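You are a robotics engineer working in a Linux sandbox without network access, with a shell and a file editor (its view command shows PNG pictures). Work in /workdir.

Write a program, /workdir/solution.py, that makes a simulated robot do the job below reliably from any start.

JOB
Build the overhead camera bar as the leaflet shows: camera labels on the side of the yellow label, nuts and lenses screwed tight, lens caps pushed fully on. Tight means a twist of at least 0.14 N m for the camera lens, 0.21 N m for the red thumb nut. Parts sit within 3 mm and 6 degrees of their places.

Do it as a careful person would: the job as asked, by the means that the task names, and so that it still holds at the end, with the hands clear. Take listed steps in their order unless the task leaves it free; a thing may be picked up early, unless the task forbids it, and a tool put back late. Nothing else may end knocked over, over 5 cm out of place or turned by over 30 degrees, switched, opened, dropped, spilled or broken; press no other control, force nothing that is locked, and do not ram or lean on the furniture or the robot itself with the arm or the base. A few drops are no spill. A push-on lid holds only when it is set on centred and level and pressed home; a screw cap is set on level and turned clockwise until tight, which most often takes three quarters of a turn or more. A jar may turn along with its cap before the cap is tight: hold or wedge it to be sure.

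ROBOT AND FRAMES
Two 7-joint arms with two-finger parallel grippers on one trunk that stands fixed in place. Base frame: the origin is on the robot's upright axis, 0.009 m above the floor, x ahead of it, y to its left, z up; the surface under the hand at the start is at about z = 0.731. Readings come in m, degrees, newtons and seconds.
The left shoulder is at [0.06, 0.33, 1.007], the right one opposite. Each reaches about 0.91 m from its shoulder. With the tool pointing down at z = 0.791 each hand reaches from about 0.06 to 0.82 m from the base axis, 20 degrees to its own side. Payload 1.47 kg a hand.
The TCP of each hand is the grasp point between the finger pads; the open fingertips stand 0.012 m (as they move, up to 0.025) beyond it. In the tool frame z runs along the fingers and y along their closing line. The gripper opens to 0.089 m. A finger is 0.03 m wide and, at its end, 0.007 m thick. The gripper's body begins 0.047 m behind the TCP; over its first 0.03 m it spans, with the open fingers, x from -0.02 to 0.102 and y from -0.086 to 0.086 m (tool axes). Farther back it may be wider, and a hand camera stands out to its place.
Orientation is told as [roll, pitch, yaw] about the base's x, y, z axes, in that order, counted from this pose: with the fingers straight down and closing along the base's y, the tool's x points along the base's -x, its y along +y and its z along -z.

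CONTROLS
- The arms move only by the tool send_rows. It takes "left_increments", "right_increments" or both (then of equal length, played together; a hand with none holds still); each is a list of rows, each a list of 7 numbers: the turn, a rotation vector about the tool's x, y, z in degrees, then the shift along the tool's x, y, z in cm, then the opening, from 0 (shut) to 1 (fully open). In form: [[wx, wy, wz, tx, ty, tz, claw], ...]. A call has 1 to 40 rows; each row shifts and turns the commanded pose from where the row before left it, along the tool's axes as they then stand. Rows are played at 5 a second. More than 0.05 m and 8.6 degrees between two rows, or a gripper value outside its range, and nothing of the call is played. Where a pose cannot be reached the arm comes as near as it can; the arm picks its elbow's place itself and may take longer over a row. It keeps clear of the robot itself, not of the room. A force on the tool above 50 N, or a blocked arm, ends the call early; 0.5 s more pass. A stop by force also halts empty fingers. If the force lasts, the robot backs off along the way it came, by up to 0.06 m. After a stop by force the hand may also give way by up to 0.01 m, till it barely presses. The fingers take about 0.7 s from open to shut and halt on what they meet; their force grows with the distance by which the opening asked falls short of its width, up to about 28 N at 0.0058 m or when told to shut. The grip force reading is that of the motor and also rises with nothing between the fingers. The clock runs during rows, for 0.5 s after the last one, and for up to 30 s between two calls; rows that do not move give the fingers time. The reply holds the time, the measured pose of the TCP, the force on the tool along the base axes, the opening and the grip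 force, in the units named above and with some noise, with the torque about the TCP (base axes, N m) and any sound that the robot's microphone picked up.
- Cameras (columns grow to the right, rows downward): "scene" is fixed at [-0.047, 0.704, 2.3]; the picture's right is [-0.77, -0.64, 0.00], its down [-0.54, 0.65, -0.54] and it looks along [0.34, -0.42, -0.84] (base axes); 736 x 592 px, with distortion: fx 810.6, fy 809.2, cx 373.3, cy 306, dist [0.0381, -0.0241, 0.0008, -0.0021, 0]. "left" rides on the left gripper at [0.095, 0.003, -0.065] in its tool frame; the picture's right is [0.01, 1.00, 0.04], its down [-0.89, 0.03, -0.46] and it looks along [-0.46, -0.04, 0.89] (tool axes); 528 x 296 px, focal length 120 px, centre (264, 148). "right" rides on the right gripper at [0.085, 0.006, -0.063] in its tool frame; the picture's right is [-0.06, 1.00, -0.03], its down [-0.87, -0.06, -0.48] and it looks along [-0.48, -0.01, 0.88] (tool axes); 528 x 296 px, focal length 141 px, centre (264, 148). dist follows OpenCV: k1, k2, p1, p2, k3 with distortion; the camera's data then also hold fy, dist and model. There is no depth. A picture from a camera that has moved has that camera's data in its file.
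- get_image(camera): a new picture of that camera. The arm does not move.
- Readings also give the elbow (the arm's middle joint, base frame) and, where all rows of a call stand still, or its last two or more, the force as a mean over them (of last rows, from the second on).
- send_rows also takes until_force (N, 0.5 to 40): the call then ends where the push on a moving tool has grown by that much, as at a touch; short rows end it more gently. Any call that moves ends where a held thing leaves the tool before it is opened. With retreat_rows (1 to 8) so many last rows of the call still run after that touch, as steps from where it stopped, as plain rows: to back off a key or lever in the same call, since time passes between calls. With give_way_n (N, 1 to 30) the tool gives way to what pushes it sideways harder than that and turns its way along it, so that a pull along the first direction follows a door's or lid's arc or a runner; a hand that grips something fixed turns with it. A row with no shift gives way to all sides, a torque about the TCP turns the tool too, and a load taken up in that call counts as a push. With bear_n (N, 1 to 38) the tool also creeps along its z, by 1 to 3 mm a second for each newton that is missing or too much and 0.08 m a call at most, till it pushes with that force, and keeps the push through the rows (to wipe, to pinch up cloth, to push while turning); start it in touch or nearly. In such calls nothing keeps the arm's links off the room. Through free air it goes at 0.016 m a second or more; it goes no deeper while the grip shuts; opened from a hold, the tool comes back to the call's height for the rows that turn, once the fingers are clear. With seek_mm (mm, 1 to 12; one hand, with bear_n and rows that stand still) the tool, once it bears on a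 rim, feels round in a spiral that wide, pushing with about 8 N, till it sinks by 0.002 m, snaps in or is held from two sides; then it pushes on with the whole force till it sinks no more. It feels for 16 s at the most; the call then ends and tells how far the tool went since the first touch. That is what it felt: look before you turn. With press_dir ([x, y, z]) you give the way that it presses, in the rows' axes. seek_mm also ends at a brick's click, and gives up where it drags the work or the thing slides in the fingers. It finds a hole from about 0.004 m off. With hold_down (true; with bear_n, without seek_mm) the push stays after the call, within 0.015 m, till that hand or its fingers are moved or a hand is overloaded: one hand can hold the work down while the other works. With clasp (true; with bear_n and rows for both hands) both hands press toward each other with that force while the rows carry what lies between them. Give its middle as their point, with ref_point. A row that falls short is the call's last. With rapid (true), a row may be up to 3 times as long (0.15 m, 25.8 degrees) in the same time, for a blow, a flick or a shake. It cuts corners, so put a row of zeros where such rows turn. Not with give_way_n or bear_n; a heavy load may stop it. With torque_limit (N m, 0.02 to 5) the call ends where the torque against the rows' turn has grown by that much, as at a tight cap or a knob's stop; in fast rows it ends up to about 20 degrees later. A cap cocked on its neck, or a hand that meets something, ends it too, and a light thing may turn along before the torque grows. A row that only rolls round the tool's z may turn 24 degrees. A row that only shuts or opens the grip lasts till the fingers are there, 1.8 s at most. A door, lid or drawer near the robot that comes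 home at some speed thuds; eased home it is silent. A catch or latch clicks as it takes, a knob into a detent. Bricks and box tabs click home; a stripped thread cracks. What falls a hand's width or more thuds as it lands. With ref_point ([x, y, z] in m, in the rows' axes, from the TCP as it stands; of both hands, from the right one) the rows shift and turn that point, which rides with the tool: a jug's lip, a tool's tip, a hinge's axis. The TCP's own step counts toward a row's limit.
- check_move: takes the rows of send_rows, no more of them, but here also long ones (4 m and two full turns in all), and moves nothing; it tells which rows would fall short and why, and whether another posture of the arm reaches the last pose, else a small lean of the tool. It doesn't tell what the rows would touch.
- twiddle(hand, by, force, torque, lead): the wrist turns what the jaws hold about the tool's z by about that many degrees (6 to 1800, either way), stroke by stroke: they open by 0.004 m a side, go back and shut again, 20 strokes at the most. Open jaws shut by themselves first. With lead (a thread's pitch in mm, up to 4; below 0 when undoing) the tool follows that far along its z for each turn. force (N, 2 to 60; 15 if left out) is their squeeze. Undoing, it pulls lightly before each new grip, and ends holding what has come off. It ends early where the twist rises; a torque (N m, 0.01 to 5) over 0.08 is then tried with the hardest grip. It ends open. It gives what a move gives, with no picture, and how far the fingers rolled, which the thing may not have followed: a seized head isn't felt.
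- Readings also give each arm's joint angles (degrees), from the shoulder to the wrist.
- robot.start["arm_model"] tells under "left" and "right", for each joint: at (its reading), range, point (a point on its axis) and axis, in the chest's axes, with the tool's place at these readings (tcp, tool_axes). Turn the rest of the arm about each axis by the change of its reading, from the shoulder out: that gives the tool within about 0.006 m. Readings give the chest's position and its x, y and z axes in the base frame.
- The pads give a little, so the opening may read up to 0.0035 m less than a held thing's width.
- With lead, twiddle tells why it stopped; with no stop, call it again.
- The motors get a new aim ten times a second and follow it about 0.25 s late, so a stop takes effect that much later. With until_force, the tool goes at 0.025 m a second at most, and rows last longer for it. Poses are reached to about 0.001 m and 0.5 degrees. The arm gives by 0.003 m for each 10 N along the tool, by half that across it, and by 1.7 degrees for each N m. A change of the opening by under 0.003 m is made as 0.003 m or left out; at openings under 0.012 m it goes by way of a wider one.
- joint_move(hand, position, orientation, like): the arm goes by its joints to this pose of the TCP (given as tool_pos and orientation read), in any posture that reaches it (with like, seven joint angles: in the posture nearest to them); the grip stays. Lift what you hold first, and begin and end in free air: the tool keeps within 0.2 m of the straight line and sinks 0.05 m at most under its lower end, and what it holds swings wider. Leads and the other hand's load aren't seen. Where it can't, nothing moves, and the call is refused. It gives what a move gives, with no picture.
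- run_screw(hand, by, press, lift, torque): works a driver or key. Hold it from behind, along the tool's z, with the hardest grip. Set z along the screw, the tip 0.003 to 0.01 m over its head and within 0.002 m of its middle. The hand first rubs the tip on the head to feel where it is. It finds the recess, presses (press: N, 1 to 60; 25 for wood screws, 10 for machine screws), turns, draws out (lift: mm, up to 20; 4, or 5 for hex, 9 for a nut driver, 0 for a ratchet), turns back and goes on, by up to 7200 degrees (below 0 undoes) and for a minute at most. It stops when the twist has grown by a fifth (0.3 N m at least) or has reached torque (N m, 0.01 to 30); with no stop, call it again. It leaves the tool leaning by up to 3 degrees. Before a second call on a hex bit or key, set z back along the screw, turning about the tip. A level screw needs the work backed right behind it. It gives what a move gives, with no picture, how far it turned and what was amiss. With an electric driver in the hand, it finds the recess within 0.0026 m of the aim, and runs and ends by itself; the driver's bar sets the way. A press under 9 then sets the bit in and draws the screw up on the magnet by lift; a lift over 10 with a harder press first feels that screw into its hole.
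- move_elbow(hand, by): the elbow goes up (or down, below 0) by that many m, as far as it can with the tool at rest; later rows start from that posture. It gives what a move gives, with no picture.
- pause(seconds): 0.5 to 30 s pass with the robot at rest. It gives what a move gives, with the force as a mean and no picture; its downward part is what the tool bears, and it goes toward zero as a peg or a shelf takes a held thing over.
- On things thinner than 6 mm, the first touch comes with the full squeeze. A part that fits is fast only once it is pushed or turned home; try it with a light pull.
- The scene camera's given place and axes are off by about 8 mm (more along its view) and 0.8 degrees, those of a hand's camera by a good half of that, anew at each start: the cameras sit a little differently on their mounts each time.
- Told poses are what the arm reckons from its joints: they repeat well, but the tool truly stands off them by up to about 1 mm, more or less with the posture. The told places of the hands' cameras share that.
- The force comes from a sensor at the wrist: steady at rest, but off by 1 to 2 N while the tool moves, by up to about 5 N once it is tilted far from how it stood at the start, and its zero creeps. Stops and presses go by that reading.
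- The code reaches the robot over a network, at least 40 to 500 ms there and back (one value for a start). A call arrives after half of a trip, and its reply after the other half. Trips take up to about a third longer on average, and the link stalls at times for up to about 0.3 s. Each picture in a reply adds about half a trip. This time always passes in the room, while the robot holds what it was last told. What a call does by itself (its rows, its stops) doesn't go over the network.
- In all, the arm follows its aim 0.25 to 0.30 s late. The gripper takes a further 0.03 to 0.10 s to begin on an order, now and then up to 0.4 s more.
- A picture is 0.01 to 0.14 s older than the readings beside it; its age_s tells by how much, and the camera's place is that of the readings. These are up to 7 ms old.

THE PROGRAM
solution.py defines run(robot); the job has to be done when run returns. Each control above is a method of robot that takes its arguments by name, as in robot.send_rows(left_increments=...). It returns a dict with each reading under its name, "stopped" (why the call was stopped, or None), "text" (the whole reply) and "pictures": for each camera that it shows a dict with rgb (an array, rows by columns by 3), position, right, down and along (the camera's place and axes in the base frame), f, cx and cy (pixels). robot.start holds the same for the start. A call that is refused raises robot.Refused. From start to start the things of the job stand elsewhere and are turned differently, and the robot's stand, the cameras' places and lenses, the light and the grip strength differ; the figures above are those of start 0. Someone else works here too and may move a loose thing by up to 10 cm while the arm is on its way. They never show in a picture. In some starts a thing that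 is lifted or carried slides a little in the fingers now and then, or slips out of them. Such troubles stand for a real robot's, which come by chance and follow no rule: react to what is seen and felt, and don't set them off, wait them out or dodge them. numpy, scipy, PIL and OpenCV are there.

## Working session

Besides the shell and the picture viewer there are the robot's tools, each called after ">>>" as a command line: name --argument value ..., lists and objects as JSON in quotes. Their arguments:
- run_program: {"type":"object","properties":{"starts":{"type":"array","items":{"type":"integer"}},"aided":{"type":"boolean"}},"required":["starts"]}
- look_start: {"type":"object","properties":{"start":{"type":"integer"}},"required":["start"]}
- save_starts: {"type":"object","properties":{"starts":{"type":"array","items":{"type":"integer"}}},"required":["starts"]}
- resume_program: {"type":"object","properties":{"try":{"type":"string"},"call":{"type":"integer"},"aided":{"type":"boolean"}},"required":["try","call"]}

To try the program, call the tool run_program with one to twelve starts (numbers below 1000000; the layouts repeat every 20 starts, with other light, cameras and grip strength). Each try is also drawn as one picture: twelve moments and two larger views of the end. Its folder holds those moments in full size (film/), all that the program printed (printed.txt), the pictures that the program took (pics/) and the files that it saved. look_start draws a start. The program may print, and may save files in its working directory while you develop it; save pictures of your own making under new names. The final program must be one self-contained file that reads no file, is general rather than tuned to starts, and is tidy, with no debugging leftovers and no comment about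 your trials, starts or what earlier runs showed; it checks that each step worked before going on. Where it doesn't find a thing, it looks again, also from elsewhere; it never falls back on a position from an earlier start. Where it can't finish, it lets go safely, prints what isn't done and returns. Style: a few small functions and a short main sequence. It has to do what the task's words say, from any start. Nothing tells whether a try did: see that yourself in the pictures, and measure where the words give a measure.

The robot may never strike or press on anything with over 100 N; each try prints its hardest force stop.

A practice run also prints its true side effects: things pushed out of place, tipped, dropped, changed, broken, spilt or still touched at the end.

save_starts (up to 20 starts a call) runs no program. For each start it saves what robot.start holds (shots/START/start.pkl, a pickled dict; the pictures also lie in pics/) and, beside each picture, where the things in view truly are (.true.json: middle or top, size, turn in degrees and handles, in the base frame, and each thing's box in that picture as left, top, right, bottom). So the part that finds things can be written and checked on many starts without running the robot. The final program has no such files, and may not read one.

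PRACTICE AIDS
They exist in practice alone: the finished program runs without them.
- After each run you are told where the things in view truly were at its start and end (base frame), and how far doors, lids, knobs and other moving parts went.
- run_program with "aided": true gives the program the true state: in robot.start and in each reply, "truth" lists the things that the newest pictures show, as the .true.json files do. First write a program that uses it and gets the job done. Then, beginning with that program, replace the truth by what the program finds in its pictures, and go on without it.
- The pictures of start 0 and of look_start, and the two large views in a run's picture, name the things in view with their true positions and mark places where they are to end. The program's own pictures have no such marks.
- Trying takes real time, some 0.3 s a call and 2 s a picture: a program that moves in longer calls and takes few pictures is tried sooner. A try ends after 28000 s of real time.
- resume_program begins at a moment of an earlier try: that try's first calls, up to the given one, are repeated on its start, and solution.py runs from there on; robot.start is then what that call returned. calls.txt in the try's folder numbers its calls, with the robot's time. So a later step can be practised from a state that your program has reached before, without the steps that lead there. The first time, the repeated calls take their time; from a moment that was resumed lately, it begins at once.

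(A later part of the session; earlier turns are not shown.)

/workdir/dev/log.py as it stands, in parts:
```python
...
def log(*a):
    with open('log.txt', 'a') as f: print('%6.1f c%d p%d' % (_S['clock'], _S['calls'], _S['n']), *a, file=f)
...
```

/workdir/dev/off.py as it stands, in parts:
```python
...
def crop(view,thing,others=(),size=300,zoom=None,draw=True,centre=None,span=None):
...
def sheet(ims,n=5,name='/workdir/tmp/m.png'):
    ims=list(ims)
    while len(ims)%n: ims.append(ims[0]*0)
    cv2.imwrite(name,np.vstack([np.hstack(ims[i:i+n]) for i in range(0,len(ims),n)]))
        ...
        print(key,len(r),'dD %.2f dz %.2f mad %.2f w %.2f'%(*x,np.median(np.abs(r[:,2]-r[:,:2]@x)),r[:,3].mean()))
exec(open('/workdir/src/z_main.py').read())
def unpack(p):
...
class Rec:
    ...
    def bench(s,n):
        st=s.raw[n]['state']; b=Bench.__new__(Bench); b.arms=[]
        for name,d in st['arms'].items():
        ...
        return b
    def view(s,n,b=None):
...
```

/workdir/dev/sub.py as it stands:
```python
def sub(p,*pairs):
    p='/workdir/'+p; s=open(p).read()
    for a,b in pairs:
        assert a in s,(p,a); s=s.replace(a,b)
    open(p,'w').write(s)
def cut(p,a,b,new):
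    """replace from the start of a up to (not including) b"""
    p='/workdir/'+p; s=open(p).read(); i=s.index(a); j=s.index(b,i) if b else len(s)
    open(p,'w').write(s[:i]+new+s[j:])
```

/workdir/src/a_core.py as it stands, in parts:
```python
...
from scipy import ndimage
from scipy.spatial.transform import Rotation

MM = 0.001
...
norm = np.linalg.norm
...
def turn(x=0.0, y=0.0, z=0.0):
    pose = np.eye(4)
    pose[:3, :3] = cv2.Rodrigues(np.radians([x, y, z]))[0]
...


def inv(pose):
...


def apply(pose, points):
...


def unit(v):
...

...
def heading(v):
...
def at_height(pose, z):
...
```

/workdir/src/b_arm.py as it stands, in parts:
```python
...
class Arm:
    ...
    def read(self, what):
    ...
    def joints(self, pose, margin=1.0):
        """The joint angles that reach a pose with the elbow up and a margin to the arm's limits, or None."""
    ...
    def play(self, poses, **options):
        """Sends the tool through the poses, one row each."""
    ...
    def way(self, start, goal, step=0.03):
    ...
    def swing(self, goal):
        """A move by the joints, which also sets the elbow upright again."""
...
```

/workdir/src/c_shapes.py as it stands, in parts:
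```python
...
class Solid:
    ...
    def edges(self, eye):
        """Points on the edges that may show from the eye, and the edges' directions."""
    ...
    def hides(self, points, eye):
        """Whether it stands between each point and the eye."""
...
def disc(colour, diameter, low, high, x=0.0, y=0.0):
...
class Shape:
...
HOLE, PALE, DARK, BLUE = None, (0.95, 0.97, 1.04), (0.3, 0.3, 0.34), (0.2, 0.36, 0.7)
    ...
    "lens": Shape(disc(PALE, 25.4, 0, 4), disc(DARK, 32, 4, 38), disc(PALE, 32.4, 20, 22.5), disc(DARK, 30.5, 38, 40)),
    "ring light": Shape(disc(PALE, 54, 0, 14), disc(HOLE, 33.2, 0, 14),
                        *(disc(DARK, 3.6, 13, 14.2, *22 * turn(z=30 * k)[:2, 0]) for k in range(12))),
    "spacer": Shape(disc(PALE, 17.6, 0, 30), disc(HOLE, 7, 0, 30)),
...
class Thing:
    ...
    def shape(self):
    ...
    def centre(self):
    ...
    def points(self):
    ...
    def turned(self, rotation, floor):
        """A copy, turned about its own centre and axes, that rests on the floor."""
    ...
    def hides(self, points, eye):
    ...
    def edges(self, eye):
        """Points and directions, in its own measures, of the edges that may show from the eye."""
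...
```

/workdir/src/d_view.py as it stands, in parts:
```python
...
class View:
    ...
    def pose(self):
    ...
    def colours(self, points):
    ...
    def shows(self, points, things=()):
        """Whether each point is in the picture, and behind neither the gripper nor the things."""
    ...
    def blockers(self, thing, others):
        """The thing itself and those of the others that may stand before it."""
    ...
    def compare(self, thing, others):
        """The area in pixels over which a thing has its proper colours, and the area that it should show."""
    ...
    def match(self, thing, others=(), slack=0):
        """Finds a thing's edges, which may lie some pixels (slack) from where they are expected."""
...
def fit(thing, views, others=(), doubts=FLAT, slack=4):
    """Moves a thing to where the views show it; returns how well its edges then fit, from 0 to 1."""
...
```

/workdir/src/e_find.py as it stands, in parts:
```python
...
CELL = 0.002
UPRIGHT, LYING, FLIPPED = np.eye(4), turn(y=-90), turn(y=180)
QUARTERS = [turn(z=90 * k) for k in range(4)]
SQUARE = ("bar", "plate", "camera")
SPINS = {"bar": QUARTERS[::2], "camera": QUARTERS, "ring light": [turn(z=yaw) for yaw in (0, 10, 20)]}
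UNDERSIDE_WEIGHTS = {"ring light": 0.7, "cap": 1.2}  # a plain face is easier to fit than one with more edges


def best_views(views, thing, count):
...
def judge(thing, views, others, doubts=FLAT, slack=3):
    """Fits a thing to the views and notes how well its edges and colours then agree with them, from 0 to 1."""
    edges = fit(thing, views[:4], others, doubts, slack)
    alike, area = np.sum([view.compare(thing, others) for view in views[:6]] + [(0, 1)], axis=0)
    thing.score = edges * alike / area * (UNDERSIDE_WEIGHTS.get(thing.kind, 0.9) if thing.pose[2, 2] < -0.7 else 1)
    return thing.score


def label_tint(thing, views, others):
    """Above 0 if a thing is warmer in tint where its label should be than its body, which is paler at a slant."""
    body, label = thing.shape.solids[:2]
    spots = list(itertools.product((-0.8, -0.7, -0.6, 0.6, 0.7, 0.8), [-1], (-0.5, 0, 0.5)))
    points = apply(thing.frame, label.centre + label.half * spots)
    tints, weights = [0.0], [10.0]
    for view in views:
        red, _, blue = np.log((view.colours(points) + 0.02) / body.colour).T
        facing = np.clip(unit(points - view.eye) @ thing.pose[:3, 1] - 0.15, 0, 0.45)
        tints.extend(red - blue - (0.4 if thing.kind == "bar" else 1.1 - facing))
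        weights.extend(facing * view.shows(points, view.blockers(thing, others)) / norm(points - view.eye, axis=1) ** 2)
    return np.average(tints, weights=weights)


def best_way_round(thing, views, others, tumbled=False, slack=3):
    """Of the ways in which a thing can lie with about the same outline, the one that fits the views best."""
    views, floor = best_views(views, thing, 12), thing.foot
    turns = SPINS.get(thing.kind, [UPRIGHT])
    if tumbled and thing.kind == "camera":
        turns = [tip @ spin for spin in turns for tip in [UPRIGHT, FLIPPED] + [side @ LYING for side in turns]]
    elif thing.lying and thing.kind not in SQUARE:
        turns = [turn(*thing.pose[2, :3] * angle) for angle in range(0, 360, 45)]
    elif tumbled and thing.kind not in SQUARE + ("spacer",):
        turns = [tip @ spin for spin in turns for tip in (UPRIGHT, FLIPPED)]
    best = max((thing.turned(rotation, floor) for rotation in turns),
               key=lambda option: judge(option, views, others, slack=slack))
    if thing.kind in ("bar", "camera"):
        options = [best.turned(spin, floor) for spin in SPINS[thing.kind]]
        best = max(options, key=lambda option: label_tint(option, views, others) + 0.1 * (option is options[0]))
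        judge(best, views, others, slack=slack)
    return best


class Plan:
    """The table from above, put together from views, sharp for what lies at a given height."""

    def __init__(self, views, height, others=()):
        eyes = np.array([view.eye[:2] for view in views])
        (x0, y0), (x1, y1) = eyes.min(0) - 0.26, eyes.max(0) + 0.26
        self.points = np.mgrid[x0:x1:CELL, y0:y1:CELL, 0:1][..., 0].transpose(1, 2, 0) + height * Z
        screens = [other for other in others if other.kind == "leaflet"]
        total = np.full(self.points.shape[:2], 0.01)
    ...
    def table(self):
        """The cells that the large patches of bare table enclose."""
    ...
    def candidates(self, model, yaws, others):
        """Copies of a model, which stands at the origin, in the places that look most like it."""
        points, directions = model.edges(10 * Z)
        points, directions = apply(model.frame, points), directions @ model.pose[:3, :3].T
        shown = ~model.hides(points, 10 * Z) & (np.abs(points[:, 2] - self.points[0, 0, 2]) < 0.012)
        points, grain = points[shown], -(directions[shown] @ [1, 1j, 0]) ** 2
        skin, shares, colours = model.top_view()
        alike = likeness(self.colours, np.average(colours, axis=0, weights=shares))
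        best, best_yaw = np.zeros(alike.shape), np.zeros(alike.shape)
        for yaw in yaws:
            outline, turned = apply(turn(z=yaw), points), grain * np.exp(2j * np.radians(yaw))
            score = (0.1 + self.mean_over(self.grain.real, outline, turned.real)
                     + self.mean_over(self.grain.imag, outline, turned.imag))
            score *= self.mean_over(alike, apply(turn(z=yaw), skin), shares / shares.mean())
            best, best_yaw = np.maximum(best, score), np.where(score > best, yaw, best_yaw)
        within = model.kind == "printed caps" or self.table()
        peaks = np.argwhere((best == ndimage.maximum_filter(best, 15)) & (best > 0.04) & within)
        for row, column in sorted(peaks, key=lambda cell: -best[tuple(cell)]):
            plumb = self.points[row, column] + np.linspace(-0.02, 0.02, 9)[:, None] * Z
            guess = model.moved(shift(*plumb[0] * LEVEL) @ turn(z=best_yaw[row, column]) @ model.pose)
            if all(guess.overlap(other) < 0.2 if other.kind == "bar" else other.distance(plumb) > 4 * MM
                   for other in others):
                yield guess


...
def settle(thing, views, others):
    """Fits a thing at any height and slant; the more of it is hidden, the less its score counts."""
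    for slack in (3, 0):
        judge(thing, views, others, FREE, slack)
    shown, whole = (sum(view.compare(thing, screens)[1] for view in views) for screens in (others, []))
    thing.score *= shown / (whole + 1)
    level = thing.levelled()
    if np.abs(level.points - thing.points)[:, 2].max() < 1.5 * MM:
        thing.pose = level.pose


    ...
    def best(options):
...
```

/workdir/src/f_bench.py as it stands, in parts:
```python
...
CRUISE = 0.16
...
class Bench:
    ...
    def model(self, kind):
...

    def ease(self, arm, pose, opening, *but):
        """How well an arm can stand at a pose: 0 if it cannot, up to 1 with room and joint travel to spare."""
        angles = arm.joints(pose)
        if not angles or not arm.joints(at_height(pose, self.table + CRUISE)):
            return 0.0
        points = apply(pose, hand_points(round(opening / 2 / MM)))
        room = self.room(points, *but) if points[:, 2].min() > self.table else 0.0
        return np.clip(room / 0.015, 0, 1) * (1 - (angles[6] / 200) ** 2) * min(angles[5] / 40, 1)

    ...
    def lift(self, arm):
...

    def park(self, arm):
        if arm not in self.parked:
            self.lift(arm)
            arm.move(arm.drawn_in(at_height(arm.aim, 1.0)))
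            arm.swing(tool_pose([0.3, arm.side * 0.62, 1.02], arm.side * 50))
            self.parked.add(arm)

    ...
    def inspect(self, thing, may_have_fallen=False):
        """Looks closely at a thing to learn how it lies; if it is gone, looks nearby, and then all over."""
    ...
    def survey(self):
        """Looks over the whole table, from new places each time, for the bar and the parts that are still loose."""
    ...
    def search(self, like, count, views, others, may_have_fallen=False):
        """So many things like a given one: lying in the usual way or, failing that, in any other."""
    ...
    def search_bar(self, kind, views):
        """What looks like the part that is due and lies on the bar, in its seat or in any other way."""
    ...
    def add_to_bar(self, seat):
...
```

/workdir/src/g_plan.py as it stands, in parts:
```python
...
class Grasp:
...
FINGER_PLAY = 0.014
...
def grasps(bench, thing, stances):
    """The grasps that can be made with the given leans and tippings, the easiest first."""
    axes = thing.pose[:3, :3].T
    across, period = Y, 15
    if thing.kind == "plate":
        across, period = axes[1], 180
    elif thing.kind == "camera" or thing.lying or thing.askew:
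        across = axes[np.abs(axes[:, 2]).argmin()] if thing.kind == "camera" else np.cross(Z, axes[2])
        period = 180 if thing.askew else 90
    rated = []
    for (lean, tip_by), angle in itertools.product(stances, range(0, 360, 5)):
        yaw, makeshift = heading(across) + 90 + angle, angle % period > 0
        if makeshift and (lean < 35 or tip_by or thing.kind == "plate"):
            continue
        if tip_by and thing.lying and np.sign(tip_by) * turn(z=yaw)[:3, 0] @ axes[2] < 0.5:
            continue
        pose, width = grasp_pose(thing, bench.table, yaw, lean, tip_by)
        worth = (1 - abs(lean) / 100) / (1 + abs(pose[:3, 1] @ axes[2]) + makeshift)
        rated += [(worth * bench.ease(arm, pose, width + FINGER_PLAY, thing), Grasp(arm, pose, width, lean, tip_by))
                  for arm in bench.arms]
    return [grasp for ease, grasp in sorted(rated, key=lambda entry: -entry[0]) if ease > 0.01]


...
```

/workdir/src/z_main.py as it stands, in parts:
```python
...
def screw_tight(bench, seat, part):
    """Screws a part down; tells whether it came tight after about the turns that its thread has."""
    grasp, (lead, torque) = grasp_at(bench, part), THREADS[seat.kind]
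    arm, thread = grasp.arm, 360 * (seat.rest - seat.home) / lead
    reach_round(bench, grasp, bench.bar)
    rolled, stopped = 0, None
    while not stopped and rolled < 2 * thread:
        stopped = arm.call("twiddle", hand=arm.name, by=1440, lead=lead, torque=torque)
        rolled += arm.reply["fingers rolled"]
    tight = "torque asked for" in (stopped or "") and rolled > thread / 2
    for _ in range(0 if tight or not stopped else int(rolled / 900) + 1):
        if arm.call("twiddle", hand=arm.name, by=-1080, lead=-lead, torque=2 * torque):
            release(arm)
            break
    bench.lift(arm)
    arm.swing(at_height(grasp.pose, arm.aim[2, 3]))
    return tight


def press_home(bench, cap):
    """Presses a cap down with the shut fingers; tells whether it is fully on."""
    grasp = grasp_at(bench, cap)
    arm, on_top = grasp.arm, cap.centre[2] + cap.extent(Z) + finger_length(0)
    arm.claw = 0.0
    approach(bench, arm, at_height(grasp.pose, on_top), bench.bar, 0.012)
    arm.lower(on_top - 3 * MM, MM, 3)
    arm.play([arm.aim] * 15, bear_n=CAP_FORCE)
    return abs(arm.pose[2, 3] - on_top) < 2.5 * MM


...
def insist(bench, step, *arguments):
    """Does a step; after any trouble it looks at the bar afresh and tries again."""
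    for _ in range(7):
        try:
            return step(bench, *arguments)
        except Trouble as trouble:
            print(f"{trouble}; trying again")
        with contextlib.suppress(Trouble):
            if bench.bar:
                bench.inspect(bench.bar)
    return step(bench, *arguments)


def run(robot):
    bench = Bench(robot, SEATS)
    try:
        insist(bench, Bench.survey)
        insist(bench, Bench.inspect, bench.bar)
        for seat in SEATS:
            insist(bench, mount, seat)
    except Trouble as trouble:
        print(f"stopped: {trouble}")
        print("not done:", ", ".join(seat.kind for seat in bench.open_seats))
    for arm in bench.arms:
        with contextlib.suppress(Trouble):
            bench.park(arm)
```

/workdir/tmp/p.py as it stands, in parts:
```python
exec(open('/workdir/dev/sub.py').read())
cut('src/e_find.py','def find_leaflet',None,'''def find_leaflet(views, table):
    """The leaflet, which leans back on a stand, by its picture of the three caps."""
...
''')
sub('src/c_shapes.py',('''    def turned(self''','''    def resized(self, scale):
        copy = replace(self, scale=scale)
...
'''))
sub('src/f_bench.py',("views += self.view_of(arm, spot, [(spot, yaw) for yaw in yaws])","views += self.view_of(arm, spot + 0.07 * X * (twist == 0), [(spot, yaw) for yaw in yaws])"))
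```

View /workdir/tmp/m.png

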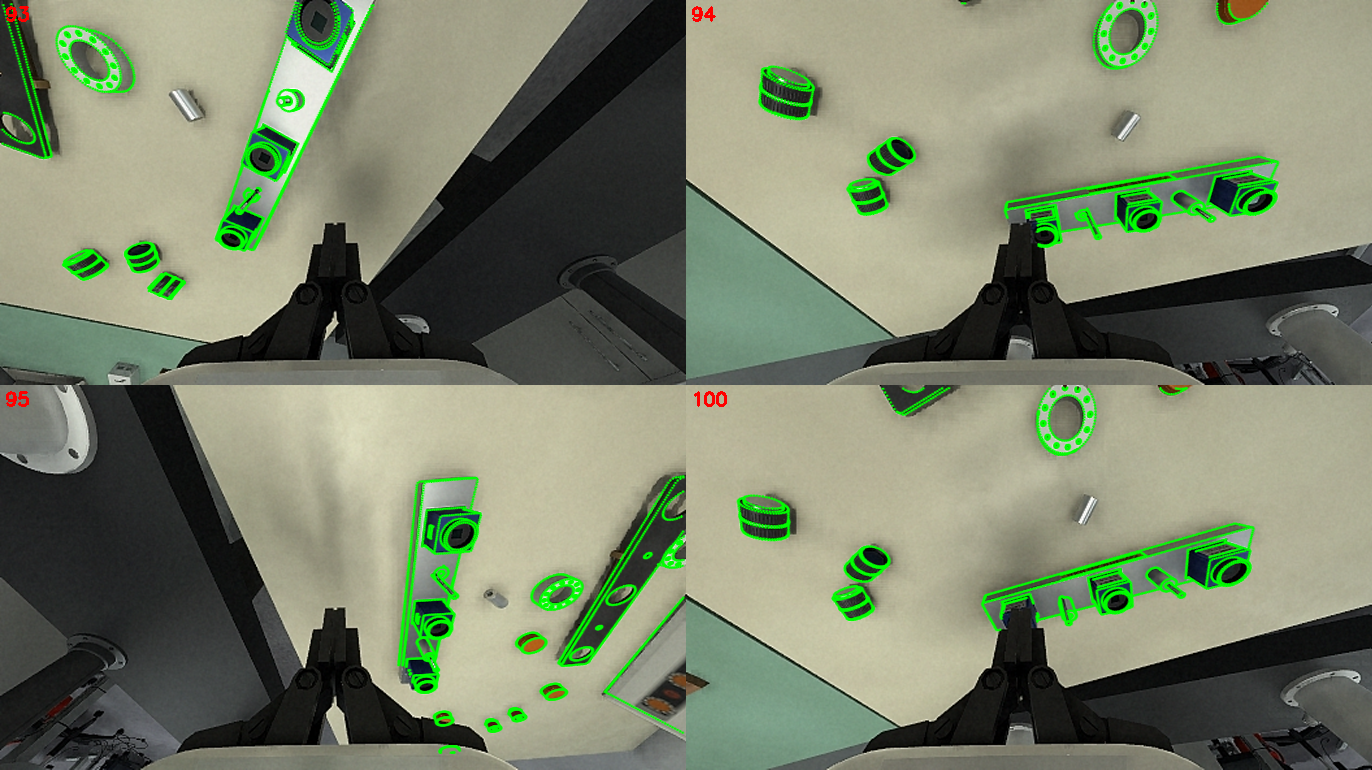

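```bash
cd /workdir && cat > tmp/t.py <<'E'
exec(open('/workdir/dev/off.py').read())
r=Rec('025_start101'); b=r.bench(93); ims=[]
for ns in (range(93,96),range(102,141)):
  vs=[r.view(n,b) for n in ns]; t=b.loose[-1]; oth=[o for o in b.things if o is not t and o.kind!='plate rest']
  rest=b.model('spacer').turned(LYING,b.table); P=Plan(vs,rest.centre[2],oth)
  for g in itertools.islice(P.candidates(rest,range(0,180,15),oth),6):
    f=best_way_round(g,vs,oth,True); bv=best_views(vs,f,12); e=fit(f,bv[:4],oth); a=np.sum([v.compare(f,oth) for v in bv[:6]],0)
    print(g.centre,f.centre,'%.0f'%heading(f.pose[:,2]),'%.2f edges %.2f col %.2f'%(f.score,e,a[0]/a[1]))
    if len(ns)==3: ims+=[crop(v,f,oth,size=220) for v in bv[:3]]
sheet(ims,6)
E
python3 tmp/t.py
```

```text
[0.583  0.385  0.7523] [0.5869 0.3644 0.7523] -131 0.37 edges 0.06 col 0.88
[0.553  0.363  0.7523] [0.5642 0.3631 0.7523] 169 0.22 edges 0.29 col 0.84
[0.505  0.403  0.7523] [0.514  0.4068 0.7523] -15 0.16 edges 0.21 col 0.82
[0.503  0.419  0.7523] [0.5205 0.4175 0.7523] -19 0.15 edges 0.05 col 0.83
[ 0.273  -0.039   0.7523] [ 0.2573 -0.0348  0.7523] -87 0.14 edges 0.19 col 0.40
[ 0.281  -0.107   0.7523] [ 0.2772 -0.105   0.7523] 97 0.13 edges 0.17 col 0.79
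[0.6891 0.0805 0.7523] [0.6882 0.0812 0.7523] 12 0.26 edges 0.29 col 0.87
[0.2291 0.3185 0.7523] [0.2347 0.3137 0.7523] -84 0.10 edges 0.13 col 0.78
[0.2351 0.2765 0.7523] [0.2349 0.2762 0.7523] 78 0.07 edges 0.10 col 0.77
[0.2451 0.1885 0.7523] [0.2409 0.186  0.7523] -85 0.09 edges 0.14 col 0.75
[0.2331 0.2945 0.7523] [0.2369 0.2945 0.7523] 96 0.11 edges 0.13 col 0.78
[0.2391 0.2405 0.7523] [0.2353 0.2414 0.7523] -83 0.10 edges 0.13 col 0.73
```

View /workdir/tmp/m.png

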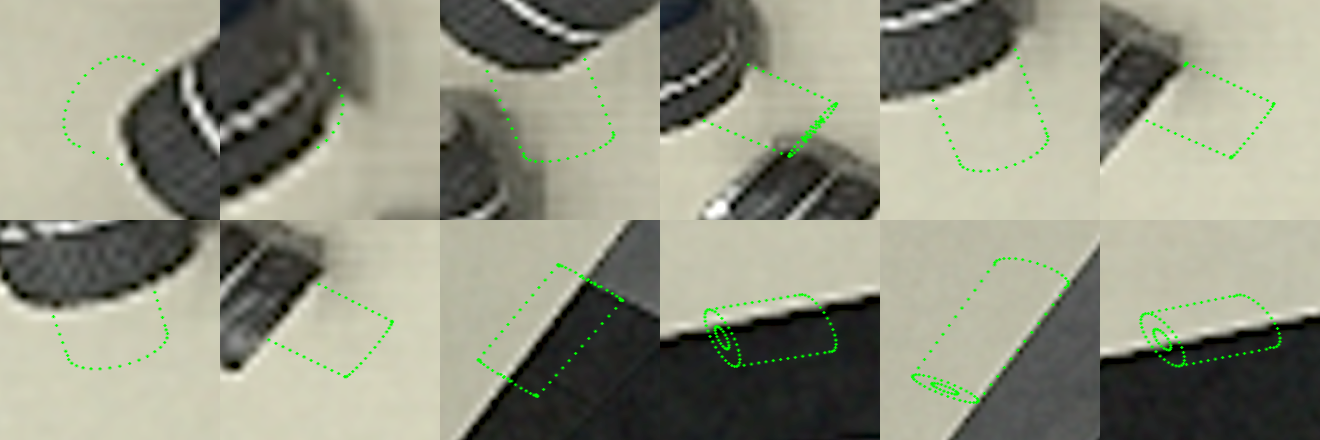

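```bash
cd /workdir && cat > tmp/t.py <<'E'
exec(open('/workdir/dev/off.py').read())
import inspect as I
src=open('src/e_find.py').read().replace("        within = model.kind","        self.best = best\n        within = model.kind"); exec(src)
r=Rec('025_start101'); b=r.bench(93); ims=[]
for ns in (range(93,96),range(102,141)):
  vs=[r.view(n,b) for n in ns]; t=b.loose[-1]; oth=[o for o in b.things if o is not t and o.kind!='plate rest']
  rest=b.model('spacer').turned(LYING,b.table); P=Plan(vs,rest.centre[2],oth)
  next(P.candidates(rest,range(0,180,15),oth))
  i,j=np.int32((np.array([.565,.069])-P.points[0,0,:2])/CELL); w=np.s_[i-70:i+70,j-40:j+180]
  print(P.best[i-2:i+3,j-2:j+3],P.best[w].max(),P.table()[i,j] if P.table() is not True else 1)
  ims+=[cv2.resize(np.uint8(np.clip(x,0,255)),None,fx=2,fy=2) for x in (P.colours[w][...,::-1]*200,np.dstack([np.abs(P.grain[w])*255]*3),np.dstack([P.best[w]*500]*3))]
sheet(ims,3)
E
python3 tmp/t.py
```

```text
[[0.2199 0.1904 0.1302 0.1468 0.173 ]
 [0.1846 0.201  0.143  0.1437 0.1726]
 [0.1316 0.169  0.1899 0.158  0.1646]
 [0.1218 0.1452 0.1681 0.1946 0.2089]
 [0.1541 0.1568 0.168  0.1796 0.2257]] 0.3605731427669525 True
[[0.1573 0.1645 0.164  0.1631 0.157 ]
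 [0.1649 0.1626 0.1653 0.1612 0.1563]
 [0.1699 0.171  0.1763 0.1805 0.1597]
 [0.1547 0.1692 0.1801 0.1797 0.1712]
 [0.1647 0.1684 0.177  0.1852 0.1718]] 0.3192741274833679 True
```

View /workdir/tmp/m.png

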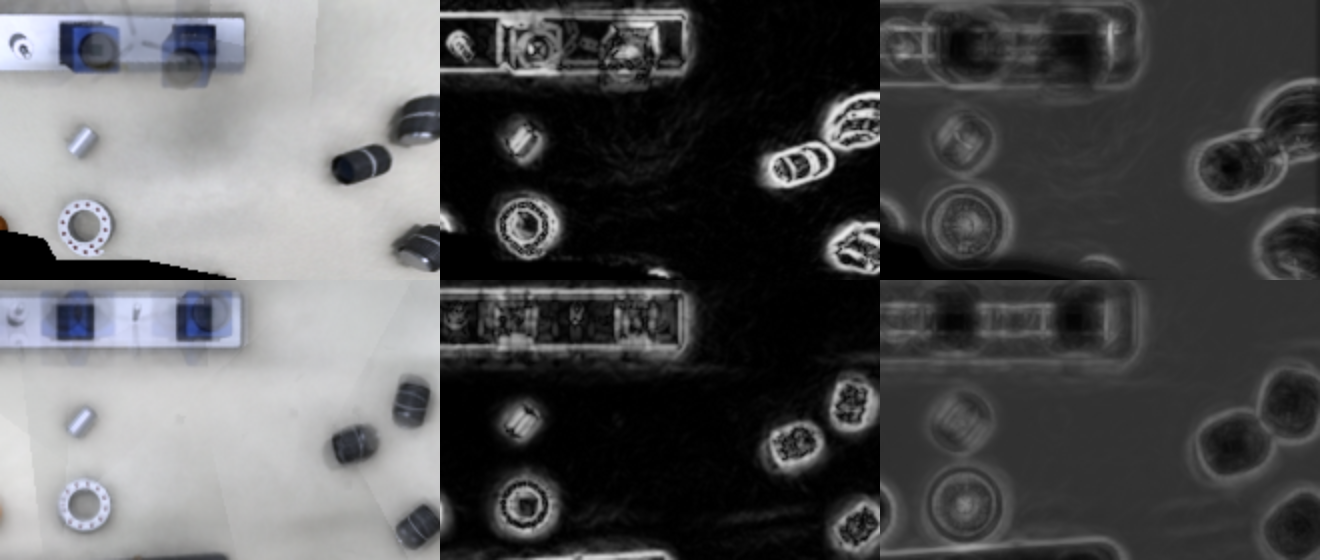

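```bash
cd /workdir && cat > tmp/ed.py <<'E'
exec(open('/workdir/dev/sub.py').read())
sub('src/e_find.py',
('''        shown = ~model.hides(points, 10 * Z) & (np.abs(points[:, 2] - self.points[0, 0, 2]) < 0.012)
        points, grain = points[shown], -(directions[shown] @ [1, 1j, 0]) ** 2
''','''        shown = np.flatnonzero(~model.hides(points, 10 * Z) & (np.abs(points[:, 2] - self.points[0, 0, 2]) < 0.012))
        shown = shown[np.unique(np.round(points[shown, :2] / CELL), axis=0, return_index=True)[1]]
        points, grain = points[shown], -(unit(directions[shown, :2]) @ [1, 1j]) ** 2
'''),
('''def label_tint(''','''def novelty(thing, views, others):
    """The share of the edges found for a thing that the other things do not account for."""
    new, total = 0.0, 1.0
    for view in views[:4]:
        if match := view.match(thing, others):
            known = [view.edges(other, others)[1:] for other in view.blockers(thing, others) - {thing}]
            same = [(cdist(match.pixels, pixels) < 2) & (np.abs(match.normals @ normals.T) > 0.8)
                    for pixels, normals in known]
            new += np.sum(match.weights * ~np.any([pairs.any(1) for pairs in same], axis=0))
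            total += match.weights.sum()
    return new / total


def label_tint('''))
sub('src/a_core.py',('from scipy.spatial.transform','from scipy.spatial.distance import cdist\nfrom scipy.spatial.transform'))
sub('src/f_bench.py',
('def ease(self, arm, pose, opening, *but):','def ease(self, arm, pose, opening, *but, margin=1.0):'),
('''        angles = arm.joints(pose)
        if not angles or not arm.joints(at_height(pose, self.table + CRUISE)):''','''        angles = arm.joints(pose, margin)
        if not angles or not arm.joints(at_height(pose, self.table + CRUISE), margin):'''))
sub('src/g_plan.py',
('''        rated += [(worth * bench.ease(arm, pose, width + FINGER_PLAY, thing), Grasp(arm, pose, width, lean, tip_by))
                  for arm in bench.arms]''','''        rated += [(worth * bench.ease(arm, pose, width + FINGER_PLAY, thing, margin=1 - makeshift / 2),
                   Grasp(arm, pose, width, lean, tip_by)) for arm in bench.arms]'''))
E
python3 tmp/ed.py; cat > dev/t19.py <<'E'
# novelty of true seated parts and of phantoms
exec(open('/workdir/dev/off.py').read())
import re
for run in sys.argv[1:]:
  r=Rec(run); L=open(r.dir+'/log.txt').read().split('\n')
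  for i,l in enumerate(L):
    if m:=re.search(r'p(\d+)   in ',l):
        n=int(m[1])+1; b=r.bench(n); vs=[r.view(k,b) for k in range(n,n+3)]; t=b.loose[-1]; oth=[o for o in b.things if o is not t]
        f=best_way_round(t,vs,oth); t0=time.time(); nv=novelty(f,vs,oth); dt=time.time()-t0
        b.loose[-1]=f; b.add_to_bar(b.open_seats[0]); 
        ph=b.search_bar(b.open_seats[0].kind,vs) if b.open_seats and t.kind not in('nut',) else []
        print(run,n,t.kind,'%.2f nov %.2f'%(f.score,nv),'| phantoms',b.open_seats and b.open_seats[0].kind,' '.join('%.2f/%.2f'%(p.score,novelty(p,vs,b.things)) for p in ph if p.score>.12),flush=True)
E
dev/par.sh dev/t19.py 025_start103 025_start109
```

```text
025_start103 55 camera 0.33 nov 0.81 | phantoms camera 
025_start103 75 camera 0.33 nov 0.83 | phantoms camera 
025_start103 85 camera 0.34 nov 0.80 | phantoms spacer 0.32/0.11 0.27/0.17
025_start103 95 spacer 0.63 nov 0.81 | phantoms spacer 
025_start103 109 spacer 0.66 nov 0.82 | phantoms plate 
025_start103 120 plate 0.58 nov 0.61 | phantoms nut 
025_start103 130 nut 0.35 nov 0.77 | phantoms nut 
025_start103 141 nut 0.33 nov 0.79 | phantoms lens 
025_start103 156 lens 0.34 nov 0.77 | phantoms lens 0.22/0.14 0.21/0.21 0.26/0.16 0.17/0.43 0.17/0.21 0.17/0.25
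025_start103 171 lens 0.33 nov 0.78 | phantoms lens 0.17/0.20 0.17/0.18 0.20/0.15 0.20/0.12 0.12/0.32
025_start103 186 lens 0.36 nov 0.79 | phantoms ring light 0.22/0.41
025_start103 197 ring light 0.50 nov 0.56 | phantoms ring light 0.41/0.13 0.13/0.45
025_start103 207 ring light 0.57 nov 0.55 | phantoms ring light 0.14/0.51 0.13/0.34
025_start103 217 ring light 0.54 nov 0.54 | phantoms cap 
025_start103 227 cap 0.57 nov 0.55 | phantoms cap 
025_start103 241 cap 0.52 nov 0.47 | phantoms cap 0.17/0.33
025_start103 255 cap 0.60 nov 0.58 | phantoms [] 
025_start109 55 camera 0.35 nov 0.80 | phantoms camera 
025_start109 69 camera 0.40 nov 0.89 | phantoms camera 
025_start109 83 camera 0.41 nov 0.84 | phantoms spacer 0.22/0.24 0.23/0.78
025_start109 97 spacer 0.57 nov 0.86 | phantoms spacer 0.16/0.45 0.28/0.07 0.19/0.58
025_start109 107 spacer 0.56 nov 0.88 | phantoms plate 
025_start109 118 plate 0.57 nov 0.63 | phantoms nut 
025_start109 128 nut 0.46 nov 0.83 | phantoms nut 
025_start109 139 nut 0.43 nov 0.81 | phantoms lens 
025_start109 154 lens 0.32 nov 0.76 | phantoms lens 0.17/0.21 0.18/0.24 0.28/0.06 0.20/0.27 0.26/0.24 0.28/0.06 0.20/0.45
025_start109 169 lens 0.36 nov 0.89 | phantoms lens 0.21/0.38 0.16/0.67 0.16/0.47 0.19/0.46 0.13/0.32
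025_start109 184 lens 0.33 nov 0.85 | phantoms ring light 0.30/0.14
025_start109 195 ring light 0.52 nov 0.62 | phantoms ring light 0.50/0.09 0.21/0.06 0.22/0.32 0.17/0.26 0.40/0.07
025_start109 205 ring light 0.65 nov 0.69 | phantoms ring light 0.13/0.61 0.28/0.27
025_start109 215 ring light 0.58 nov 0.64 | phantoms cap 
025_start109 225 cap 0.52 nov 0.60 | phantoms cap 0.18/0.15
025_start109 239 cap 0.55 nov 0.65 | phantoms cap 0.13/0.07
025_start109 257 cap 0.56 nov 0.64 | phantoms [] 
```

```bash
cd /workdir && cat > tmp/t.py <<'E'
exec(open('/workdir/dev/off.py').read())
def roughness(thing,views,others):
    body=thing.shape.bounds
    out=[]
    for view in views:
        face=np.sign(apply(inv(thing.frame),view.eye)[2]-body.centre[2])
        pts=apply(thing.frame,[body.centre+body.half*(.81*turn(z=15*k/2)[:3,0]+face*Z) for k in range(48)])
        g=np.log(view.colours(pts).mean(1)+.02); sh=view.shows(pts,view.blockers(thing,others)-{thing})
        d=np.abs(g-np.roll(g,2)); out.append(np.sqrt(np.mean(d[sh]**2)) if sh.any() else np.nan)
    return np.round(out,3)
import re
for run in ('025_start107','025_start103','025_start109','025_start106'):
  r=Rec(run)
  for l in open(r.dir+'/log.txt'):
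    if m:=re.search(r'p(\d+) inspect (ring light|cap) \[(.*?)\].*tilt (\d+)',l):
        n=int(m[1]); 
        if n+1 not in r.raw: continue
        b=r.bench(n+1); c=np.array(m[3].split(),float)/1000; t=min(b.loose,key=lambda t:norm(t.centre-c)); vs=[r.view(k,b) for k in range(n-2,n+1)]
        print(run[-3:],n,m[2],'%.0f'%(c[2]*1000),m[4],roughness(t,vs,b.things),end=' | ')
E
python3 tmp/t.py
```

```text
107 252 ring light 741 0 [0.088 0.09  0.104] | 107 256 ring light 741 0 [0.074 0.048 0.107] | 107 263 ring light 792 0 [0.037 0.017   nan] | 107 266 ring light 741 0 [0.085 0.066 0.111] | 107 273 ring light 792 0 [  nan 0.017 0.013] | 107 276 ring light 741 0 [0.102 0.065 0.098] | 107 281 ring light 741 0 [0.094 0.066 0.103] | 107 287 ring light 741 0 [0.106 0.066 0.096] | 107 291 ring light 741 0 [0.079 0.068 0.073] | 107 295 ring light 741 0 [0.103 0.068 0.063] | 107 299 ring light 741 0 [0.063 0.07  0.039] | 107 303 ring light 760 90 [0.046 0.071 0.035] | 107 310 ring light 760 90 [0.046 0.066 0.045] | 107 314 ring light 741 180 [0.005 0.016 0.002] | 107 321 ring light 741 180 [0.001 0.01  0.003] | 107 325 ring light 741 180 [0.003 0.031 0.002] | 107 333 ring light 760 90 [0.09  0.052 0.047] | 107 340 ring light 760 90 [0.05  0.045 0.07 ] | 107 344 ring light 741 0 [0.062 0.081 0.124] | 107 351 ring light 792 0 [0.025   nan 0.018] | 107 354 cap 740 0 [0.012   nan 0.019] | 107 361 cap 819 0 [0.005 0.033 0.01 ] | 107 368 cap 740 0 [0.013 0.021 0.016] | 107 375 cap 819 0 [0.006 0.029 0.007] | 107 382 cap 740 0 [0.017 0.014 0.012] | 107 389 cap 819 0 [0.008 0.026 0.011] | 103 192 ring light 741 0 [0.153 0.116 0.135] | 103 199 ring light 794 0 [0.027 0.013 0.021] | 103 202 ring light 741 0 [0.154 0.101 0.136] | 103 209 ring light 794 0 [  nan 0.018 0.014] | 103 212 ring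 light 741 0 [0.149 0.137 0.147] | 103 219 ring light 794 0 [0.023 0.028 0.011] | 103 222 cap 740 0 [0.01  0.019 0.011] | 103 229 cap 821 0 [0.014 0.015 0.014] | 103 236 cap 740 0 [0.012 0.016 0.013] | 103 243 cap 821 0 [0.013 0.131 0.014] | 103 250 cap 740 0 [0.013 0.011 0.011] | 103 257 cap 821 0 [0.009 0.009 0.011] | 109 190 ring light 750 0 [0.211 0.136 0.174] | 109 197 ring light 803 0 [0.022 0.016 0.012] | 109 200 ring light 750 0 [0.18  0.139 0.204] | 109 207 ring light 803 0 [0.022 0.019 0.028] | 109 210 ring light 750 0 [0.18  0.156 0.226] | 109 217 ring light 803 0 [0.014   nan 0.013] | 109 220 cap 750 0 [0.008 0.013 0.009] | 109 227 cap 831 0 [0.006 0.034 0.007] | 109 234 cap 750 0 [0.008 0.011 0.009] | 109 241 cap 831 0 [0.008 0.026 0.007] | 109 248 cap 750 0 [0.009 0.012 0.01 ] | 109 252 cap 750 0 [0.009 0.014 0.01 ] | 109 259 cap 831 0 [0.007 0.35  0.009] | 106 196 ring light 741 0 [0.218 0.2   0.246] | 106 203 ring light 792 0 [0.018 0.016 0.022] | 106 206 ring light 741 0 [0.229 0.159 0.22 ] | 106 213 ring light 792 0 [0.02  0.025 0.06 ] | 106 216 ring light 741 0 [0.242 0.204 0.183] | 106 220 ring light 741 0 [0.208 0.173 0.245] | 106 227 ring light 792 0 [0.022 0.025 0.018] | 106 230 cap 740 0 [0.015 0.026 0.02 ] | 106 237 cap 819 0 [0.015 0.027 0.018] | 106 244 cap 740 0 [0.017 0.02  0.018] | 106 251 cap 819 0 [0.017 0.015 0.015] | 106 258 cap 740 0 [0.028   nan 0.026] | 106 347 cap 823 0 [0.238 0.077 0.017] | 106 354 cap 819 0 [0.012 0.037 0.014] | 
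```

```bash
cd /workdir && cat > tmp/t.py <<'E'
exec(open('/workdir/dev/off.py').read())
ims=[]
for run,n,c in (('025_start109',197,None),('025_start107',299,None),('025_start107',325,None),('025_start106',227,None)):
    r=Rec(run); b=r.bench(n); t=b.loose[-1]
    ims+=[crop(r.view(k,b),t,size=220,draw=0) for k in range(n-2,n+1)]
sheet(ims,6)
E
python3 tmp/t.py
```

```text
(no output)
```

View /workdir/tmp/m.png

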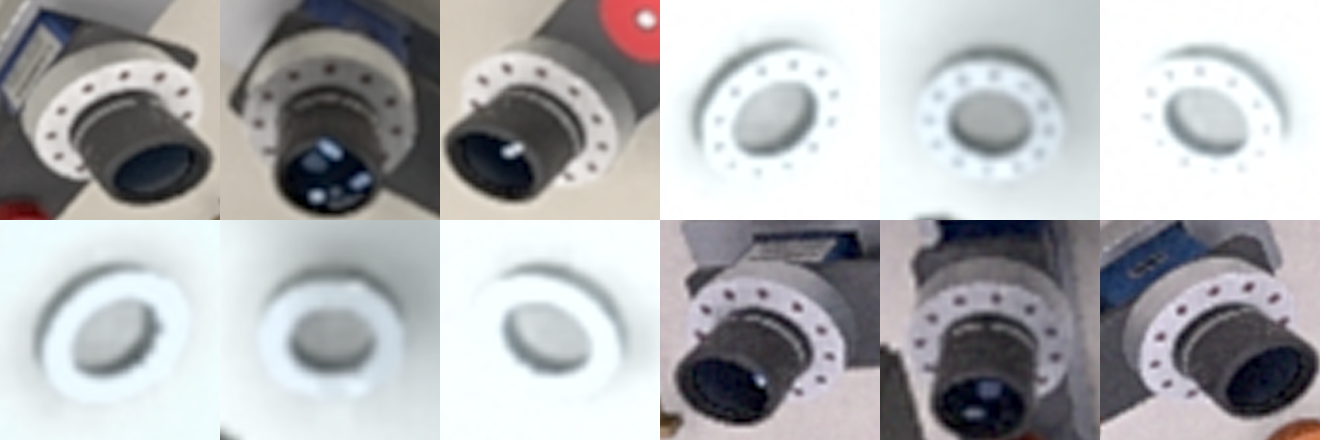

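```bash
cd /workdir && cat > tmp/ed.py <<'E'
exec(open('/workdir/dev/sub.py').read())
sub('src/c_shapes.py',
('''Shape(disc(PALE, 54, 0, 14), disc(HOLE, 33.2, 0, 14),
                        *(disc(DARK, 3.6, 13, 14.2, *22 * turn(z=30 * k)[:2, 0]) for k in range(12))),''',
 '''Shape(disc(PALE, 54, 0, 14), disc(HOLE, 33.2, 0, 14)),'''))
sub('src/e_find.py',
('''SPINS = {"bar": QUARTERS[::2], "camera": QUARTERS, "ring light": [turn(z=yaw) for yaw in (0, 10, 20)]}
UNDERSIDE_WEIGHTS = {"ring light": 0.7, "cap": 1.2}  # a plain face is easier to fit than one with more edges
''',''),
('''    thing.score = edges * alike / area * (UNDERSIDE_WEIGHTS.get(thing.kind, 0.9) if thing.pose[2, 2] < -0.7 else 1)
''','''    thing.score = edges * alike / area * (0.9 if thing.pose[2, 2] < -0.7 else 1)
'''),
('''    """The share of the edges found for a thing that the other things do not account for."""''',
 '''    """1 for a thing with edges of its own, down to 0 if the other things account for them all."""'''),
('    return new / total\n','    return min(new / total / 0.7, 1)\n'),
('    thing.score *= shown / (whole + 1)\n','    thing.score *= shown / (whole + 1) * novelty(thing, views, others)\n'))
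cut('src/e_find.py','def best_way_round(','class Plan:','''def top_pattern(thing, views, others):
    """Above 0 if the top of a ring light shows its twelve lamps, or if that of a cap is plain."""
    angles = np.arange(48) * np.pi / 24
    body, signs, weights = thing.shape.solids[0], [0.0], [10.0]
    circle = np.c_[np.cos(angles), np.sin(angles), 0 * angles] * (0.65 if thing.kind == "cap" else 0.81)
    points = apply(thing.frame, body.centre + body.half * (circle + Z))
    for view in views:
        shown, sight = view.shows(points, view.blockers(thing, others)), view.eye - thing.centre
        if shown.mean() > 0.4 and unit(sight) @ thing.pose[:3, 2] > 0.2:
            shades = np.log(view.colours(points[shown]).mean(1) + 0.02)
            lamps = abs(np.mean((shades - shades.mean()) * np.exp(12j * angles[shown])))
            signs.append(np.clip(1 - shades.std() / 0.08 if thing.kind == "cap" else lamps / 0.008 - 1, -1, 1))
            weights.append(norm(sight) ** -2)
    return np.average(signs, weights=weights)


# For some things: the turns that keep their outline, and the sign that tells which of them is right.
LOOKALIKES = {"bar": (QUARTERS[::2], label_tint), "camera": (QUARTERS, label_tint),
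              "ring light": ([UPRIGHT, FLIPPED], top_pattern), "cap": ([UPRIGHT, FLIPPED], top_pattern)}


def best_way_round(thing, views, others, tumbled=False, slack=3):
    """Of the ways in which a thing can lie with about the same outline, the one that fits the views best."""
    views, floor = best_views(views, thing, 12), thing.foot
    turns = QUARTERS if thing.kind == "camera" else [UPRIGHT]
    if tumbled and thing.kind == "camera":
        turns = [tip @ spin for spin in turns for tip in [UPRIGHT, FLIPPED] + [side @ LYING for side in turns]]
    elif thing.lying and thing.kind not in SQUARE:
        turns = [turn(*thing.pose[2, :3] * angle) for angle in range(0, 360, 45)]
    elif tumbled and thing.kind in ("nut", "lens"):
        turns = [UPRIGHT, FLIPPED]
    best = max((thing.turned(rotation, floor) for rotation in turns),
               key=lambda option: judge(option, views, others, slack=slack))
    if thing.kind in LOOKALIKES:
        turns, sign = LOOKALIKES[thing.kind]
        options = [best.turned(rotation, floor) for rotation in turns]
        best = max(options, key=lambda option: sign(option, views, others) + 0.1 * (option is options[0]))
        judge(best, views, others, slack=slack)
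    best.score *= novelty(best, views, others)
    return best


''')
sub('src/f_bench.py',
('''    def park(self, arm):''','''    def withdraw(self, arm, pose):
        """Lifts a hand after it has pressed or screwed, which leaves its commanded pose unknown."""
        arm.play(arm.way(arm.aim, at_height(arm.aim, self.table + CRUISE), 0.01))
        arm.swing(at_height(pose, self.table + CRUISE))

    def park(self, arm):'''))
sub('src/z_main.py',
('''    bench.lift(arm)
    arm.swing(at_height(grasp.pose, arm.aim[2, 3]))
''','''    bench.withdraw(arm, grasp.pose)
'''),
('''    return abs(arm.pose[2, 3] - on_top) < 2.5 * MM
''','''    gap = arm.pose[2, 3] - on_top
    bench.withdraw(arm, grasp.pose)
    return abs(gap) < 2.5 * MM
'''),
('''after any trouble it looks at the bar afresh and tries again."""
    for _ in range(7):''','''after any trouble it looks afresh at the bar, or at the whole table, and tries again."""
    for attempt in range(8):'''),
('''            if bench.bar:
                bench.inspect(bench.bar)''','''            if bench.fixtures:
                if attempt % 3 == 2:
                    bench.survey()
                bench.inspect(bench.bar)'''),
('''    for arm in bench.arms:
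        with''','''    for arm in 2 * bench.arms:
        with'''))
E
python3 tmp/ed.py; cat dev/t13.py; dev/par.sh dev/t13.py 40 22 23 28 26 25 27
```

```text
# bootstrap test on recorded surveys
NOMAIN=1
exec(open('/workdir/dev/t7.py').read())
SEATS=[Seat(k,0,20,14,14) for k,c in COUNTS.items() for _ in range(c) if k not in('bar','leaflet')][1:]+[Seat('plate',0,1,1,1)]
for n in map(int,sys.argv[1:]):
    arms0,_,things=calibrated(n); bar=[t for t in things if t.kind=='bar'][0]
    arms,views=load(f'021_start{n}'); views=[v for v in views if v.tag=='early']
    b=Bench.__new__(Bench); b.arms=arms; b.open_seats=SEATS; b.table,b.scale=TABLE_GUESS,1.0; b.bar,b.loose,b.fixtures=None,[],[]
    def touch():
        e=bar.foot-b.table; print('  pass1',len(b.loose),' '.join('%.2f:%s'%(t.score,cmp(t,things)) for t in b.loose),'dz %.1f'%(e*1000),'s %.3f'%(b.scale/bar.scale),len(b.free_spots),b.free_spots[0]); b.table+=e
        for a in arms: a.mount_error=inv(a.mount)@shift(z=-e)@a.mount@a.mount_error
    b.touch_table=touch
    t0=time.time(); b.calibrate(views); t1=time.time(); b.recognise(views)
    print(n,'%.0fs %.0fs'%(t1-t0,time.time()-t1),[np.round(err6(inv(a.mount_error)@c.mount_error),1) for a,c in zip(arms0,arms)],'s %.3f'%(b.scale/bar.scale))
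    print('  ',len(b.loose),' '.join('%s%.2f:%s'%(t.kind[:3],t.score,cmp(t,things)) for t in [b.bar]+b.loose))
  pass1 0  dz -9.8 s 0.985 25 [0.4001 0.0762 0.74  ]
40 21s 25s [array([ 0. , -0.4, -0.2, -0.1, -0.1, -0. ]), array([ 0.4,  0. ,  0.2, -0. , -0. ,  0. ])] s 0.998
   17 bar0.50:ok pla0.61:ok cam0.41:ok cam0.40:ok cam0.39:ok cap0.57:ok cap0.56:ok cap0.48:ok nut0.43:? nut0.40:? len0.58:ok len0.54:ok len0.53:ok rin0.68:ok rin0.65:ok rin0.65:ok spa0.41:ok spa0.35:ok
  pass1 0  dz -5.0 s 0.980 25 [ 0.4072 -0.0231  0.74  ]
22 19s 25s [array([-0.3, -0.4,  0.2, -0. ,  0.1,  0. ]), array([ 0.2,  1.1,  0.2,  0.2, -0. ,  0. ])] s 0.999
   17 bar0.50:ok pla0.57:ok cam0.41:ok cam0.41:ok cam0.39:ok cap0.55:ok cap0.51:ok cap0.48:ok nut0.33:? nut0.32:? len0.57:ok len0.52:ok len0.50:ok rin0.60:ok rin0.58:ok rin0.55:ok spa0.56:ok spa0.53:ok
  pass1 0  dz -5.1 s 0.983 25 [0.3569 0.0756 0.74  ]
23 21s 22s [array([ 0.5,  0.1, -0.3,  0. , -0.1, -0. ]), array([ 0.3, -0. , -0.1,  0. , -0.1, -0. ])] s 0.997
   17 bar0.49:ok pla0.55:ok cam0.44:ok cam0.43:ok cam0.38:ok cap0.59:ok cap0.56:ok cap0.55:ok nut0.37:? nut0.36:? len0.54:ok len0.53:ok len0.49:ok rin0.72:ok rin0.69:ok rin0.69:ok spa0.43:ok spa0.32:ok
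  pass1 0  dz 4.7 s 0.993 25 [ 0.4068 -0.021   0.74  ]
28 20s 24s [array([ 0.1,  0.7, -0.1,  0.2,  0. ,  0.1]), array([ 0.2,  0. , -0.2,  0. , -0. , -0. ])] s 1.000
   17 bar0.50:ok pla0.58:ok cam0.41:ok cam0.40:ok cam0.38:ok cap0.64:ok cap0.59:ok cap0.58:ok nut0.39:? nut0.38:? len0.50:ok len0.49:ok len0.47:ok rin0.70:ok rin0.70:ok rin0.64:ok spa0.57:ok spa0.51:ok
  pass1 0  dz -4.8 s 0.991 25 [ 0.404  -0.0209  0.74  ]
26 20s 27s [array([-0.2, -0.1, -0.1,  0. ,  0.1,  0. ]), array([ 0.5, -0.1,  0.1, -0. , -0.1,  0. ])] s 0.996
   17 bar0.50:ok pla0.63:ok cam0.50:ok cam0.49:ok cam0.45:ok cap0.69:ok cap0.57:ok cap0.54:ok nut0.34:? nut0.34:? len0.61:ok len0.58:2mm/179 len0.57:ok rin0.72:ok rin0.71:ok rin0.71:ok spa0.54:ok spa0.45:ok
  pass1 0  dz -4.9 s 0.994 25 [ 0.4072 -0.0258  0.74  ]
25 20s 31s [array([-0.2, -0.1, -0.2, -0.1,  0. , -0. ]), array([ 0.7, -0.1, -0.2, -0. , -0.2, -0. ])] s 0.999
   16 bar0.53:ok pla0.64:ok cam0.51:ok cam0.51:ok cap0.42:ok cap0.41:ok cap0.39:ok nut0.33:? nut0.31:? len0.61:ok len0.60:ok len0.60:ok rin0.69:ok rin0.58:ok rin0.58:ok spa0.70:ok spa0.64:ok
  pass1 0  dz -6.6 s 0.988 25 [ 0.4066 -0.0174  0.74  ]
27 20s 24s [array([-0.4,  0.1,  0. ,  0. ,  0.1,  0. ]), array([-0. ,  0. , -0.2,  0. ,  0. ,  0. ])] s 0.997
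   17 bar0.59:ok pla0.59:ok cam0.45:ok cam0.44:ok cam0.41:ok cap0.60:ok cap0.56:ok cap0.56:ok nut0.47:? nut0.44:? len0.62:ok len0.60:ok len0.58:ok rin0.79:ok rin0.75:ok rin0.72:ok spa0.53:ok spa0.42:ok
```

```bash
cd /workdir && python3 dev/t16.py 025_start101,93,95,spacer 025_start107,279,281,"ring light" 025_start107,312,314,"ring light" 025_start107,331,333,"ring light"  025_start107,301,303,"ring light"
```

```text
025_start101 [93, 94, 95] 5.2s truth [([0.565, 0.069, 0.753], -129.0, 90), ([0.463, 0.003, 0.778], -97.0, 0)]
   0.08 [0.465  0.1288 0.7583] tilt 0 yaw -20 ov 0.69 False
   0.57 [0.564  0.0694 0.7523] tilt 90 yaw -39 ov 0.00 False
   0.10 [0.4584 0.1264 0.7797] tilt 0 yaw 78 ov 0.12 False
025_start107 [279, 280, 281] 7.8s truth [([0.477, -0.693, 0.741], 146.0, 0)]
   0.54 [ 0.4783 -0.6934  0.7408] tilt 0 yaw 2 ov 0.00 False
   0.54 [ 0.4783 -0.6935  0.7408] tilt 0 yaw 5 ov 0.00 False
   0.01 [ 0.6032 -0.4172  0.7974] tilt 15 yaw -123 ov 0.19 False
   0.03 [ 0.6049 -0.4027  0.8249] tilt 6 yaw -102 ov 0.03 False
025_start107 [312, 313, 314] 7.4s truth [([0.444, 0.006, 0.741], -58.0, 180)]
   0.51 [0.4439 0.0064 0.7408] tilt 180 yaw 39 ov 0.00 False
   0.51 [0.4439 0.0064 0.7408] tilt 180 yaw -167 ov 0.00 False
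   0.14 [ 0.6019 -0.4015  0.8281] tilt 170 yaw 82 ov 0.01 False
   0.12 [ 0.6844 -0.162   0.8146] tilt 91 yaw 89 ov 0.00 False
025_start107 [331, 332, 333] 4.2s truth [([0.448, 0.0, 0.759], 120.0, 90)]
   0.42 [ 0.4475 -0.0002  0.7595] tilt 90 yaw -149 ov 0.00 False
   0.23 [ 0.4441 -0.0022  0.7595] tilt 90 yaw -163 ov 0.00 False
   0.00 [ 0.5965 -0.4218  0.7922] tilt 0 yaw -102 ov 0.15 False
   0.00 [ 0.586  -0.3989  0.8286] tilt 0 yaw -102 ov 0.00 False
025_start107 [301, 302, 303] 7.8s truth [([0.445, 0.007, 0.759], 60.0, 90)]
   0.47 [0.4455 0.0078 0.7595] tilt 90 yaw -120 ov 0.00 False
   0.14 [ 0.6006 -0.2332  0.7595] tilt 90 yaw -153 ov 0.09 False
   0.19 [ 0.5985 -0.2608  0.776 ] tilt 90 yaw -89 ov 0.15 False
```

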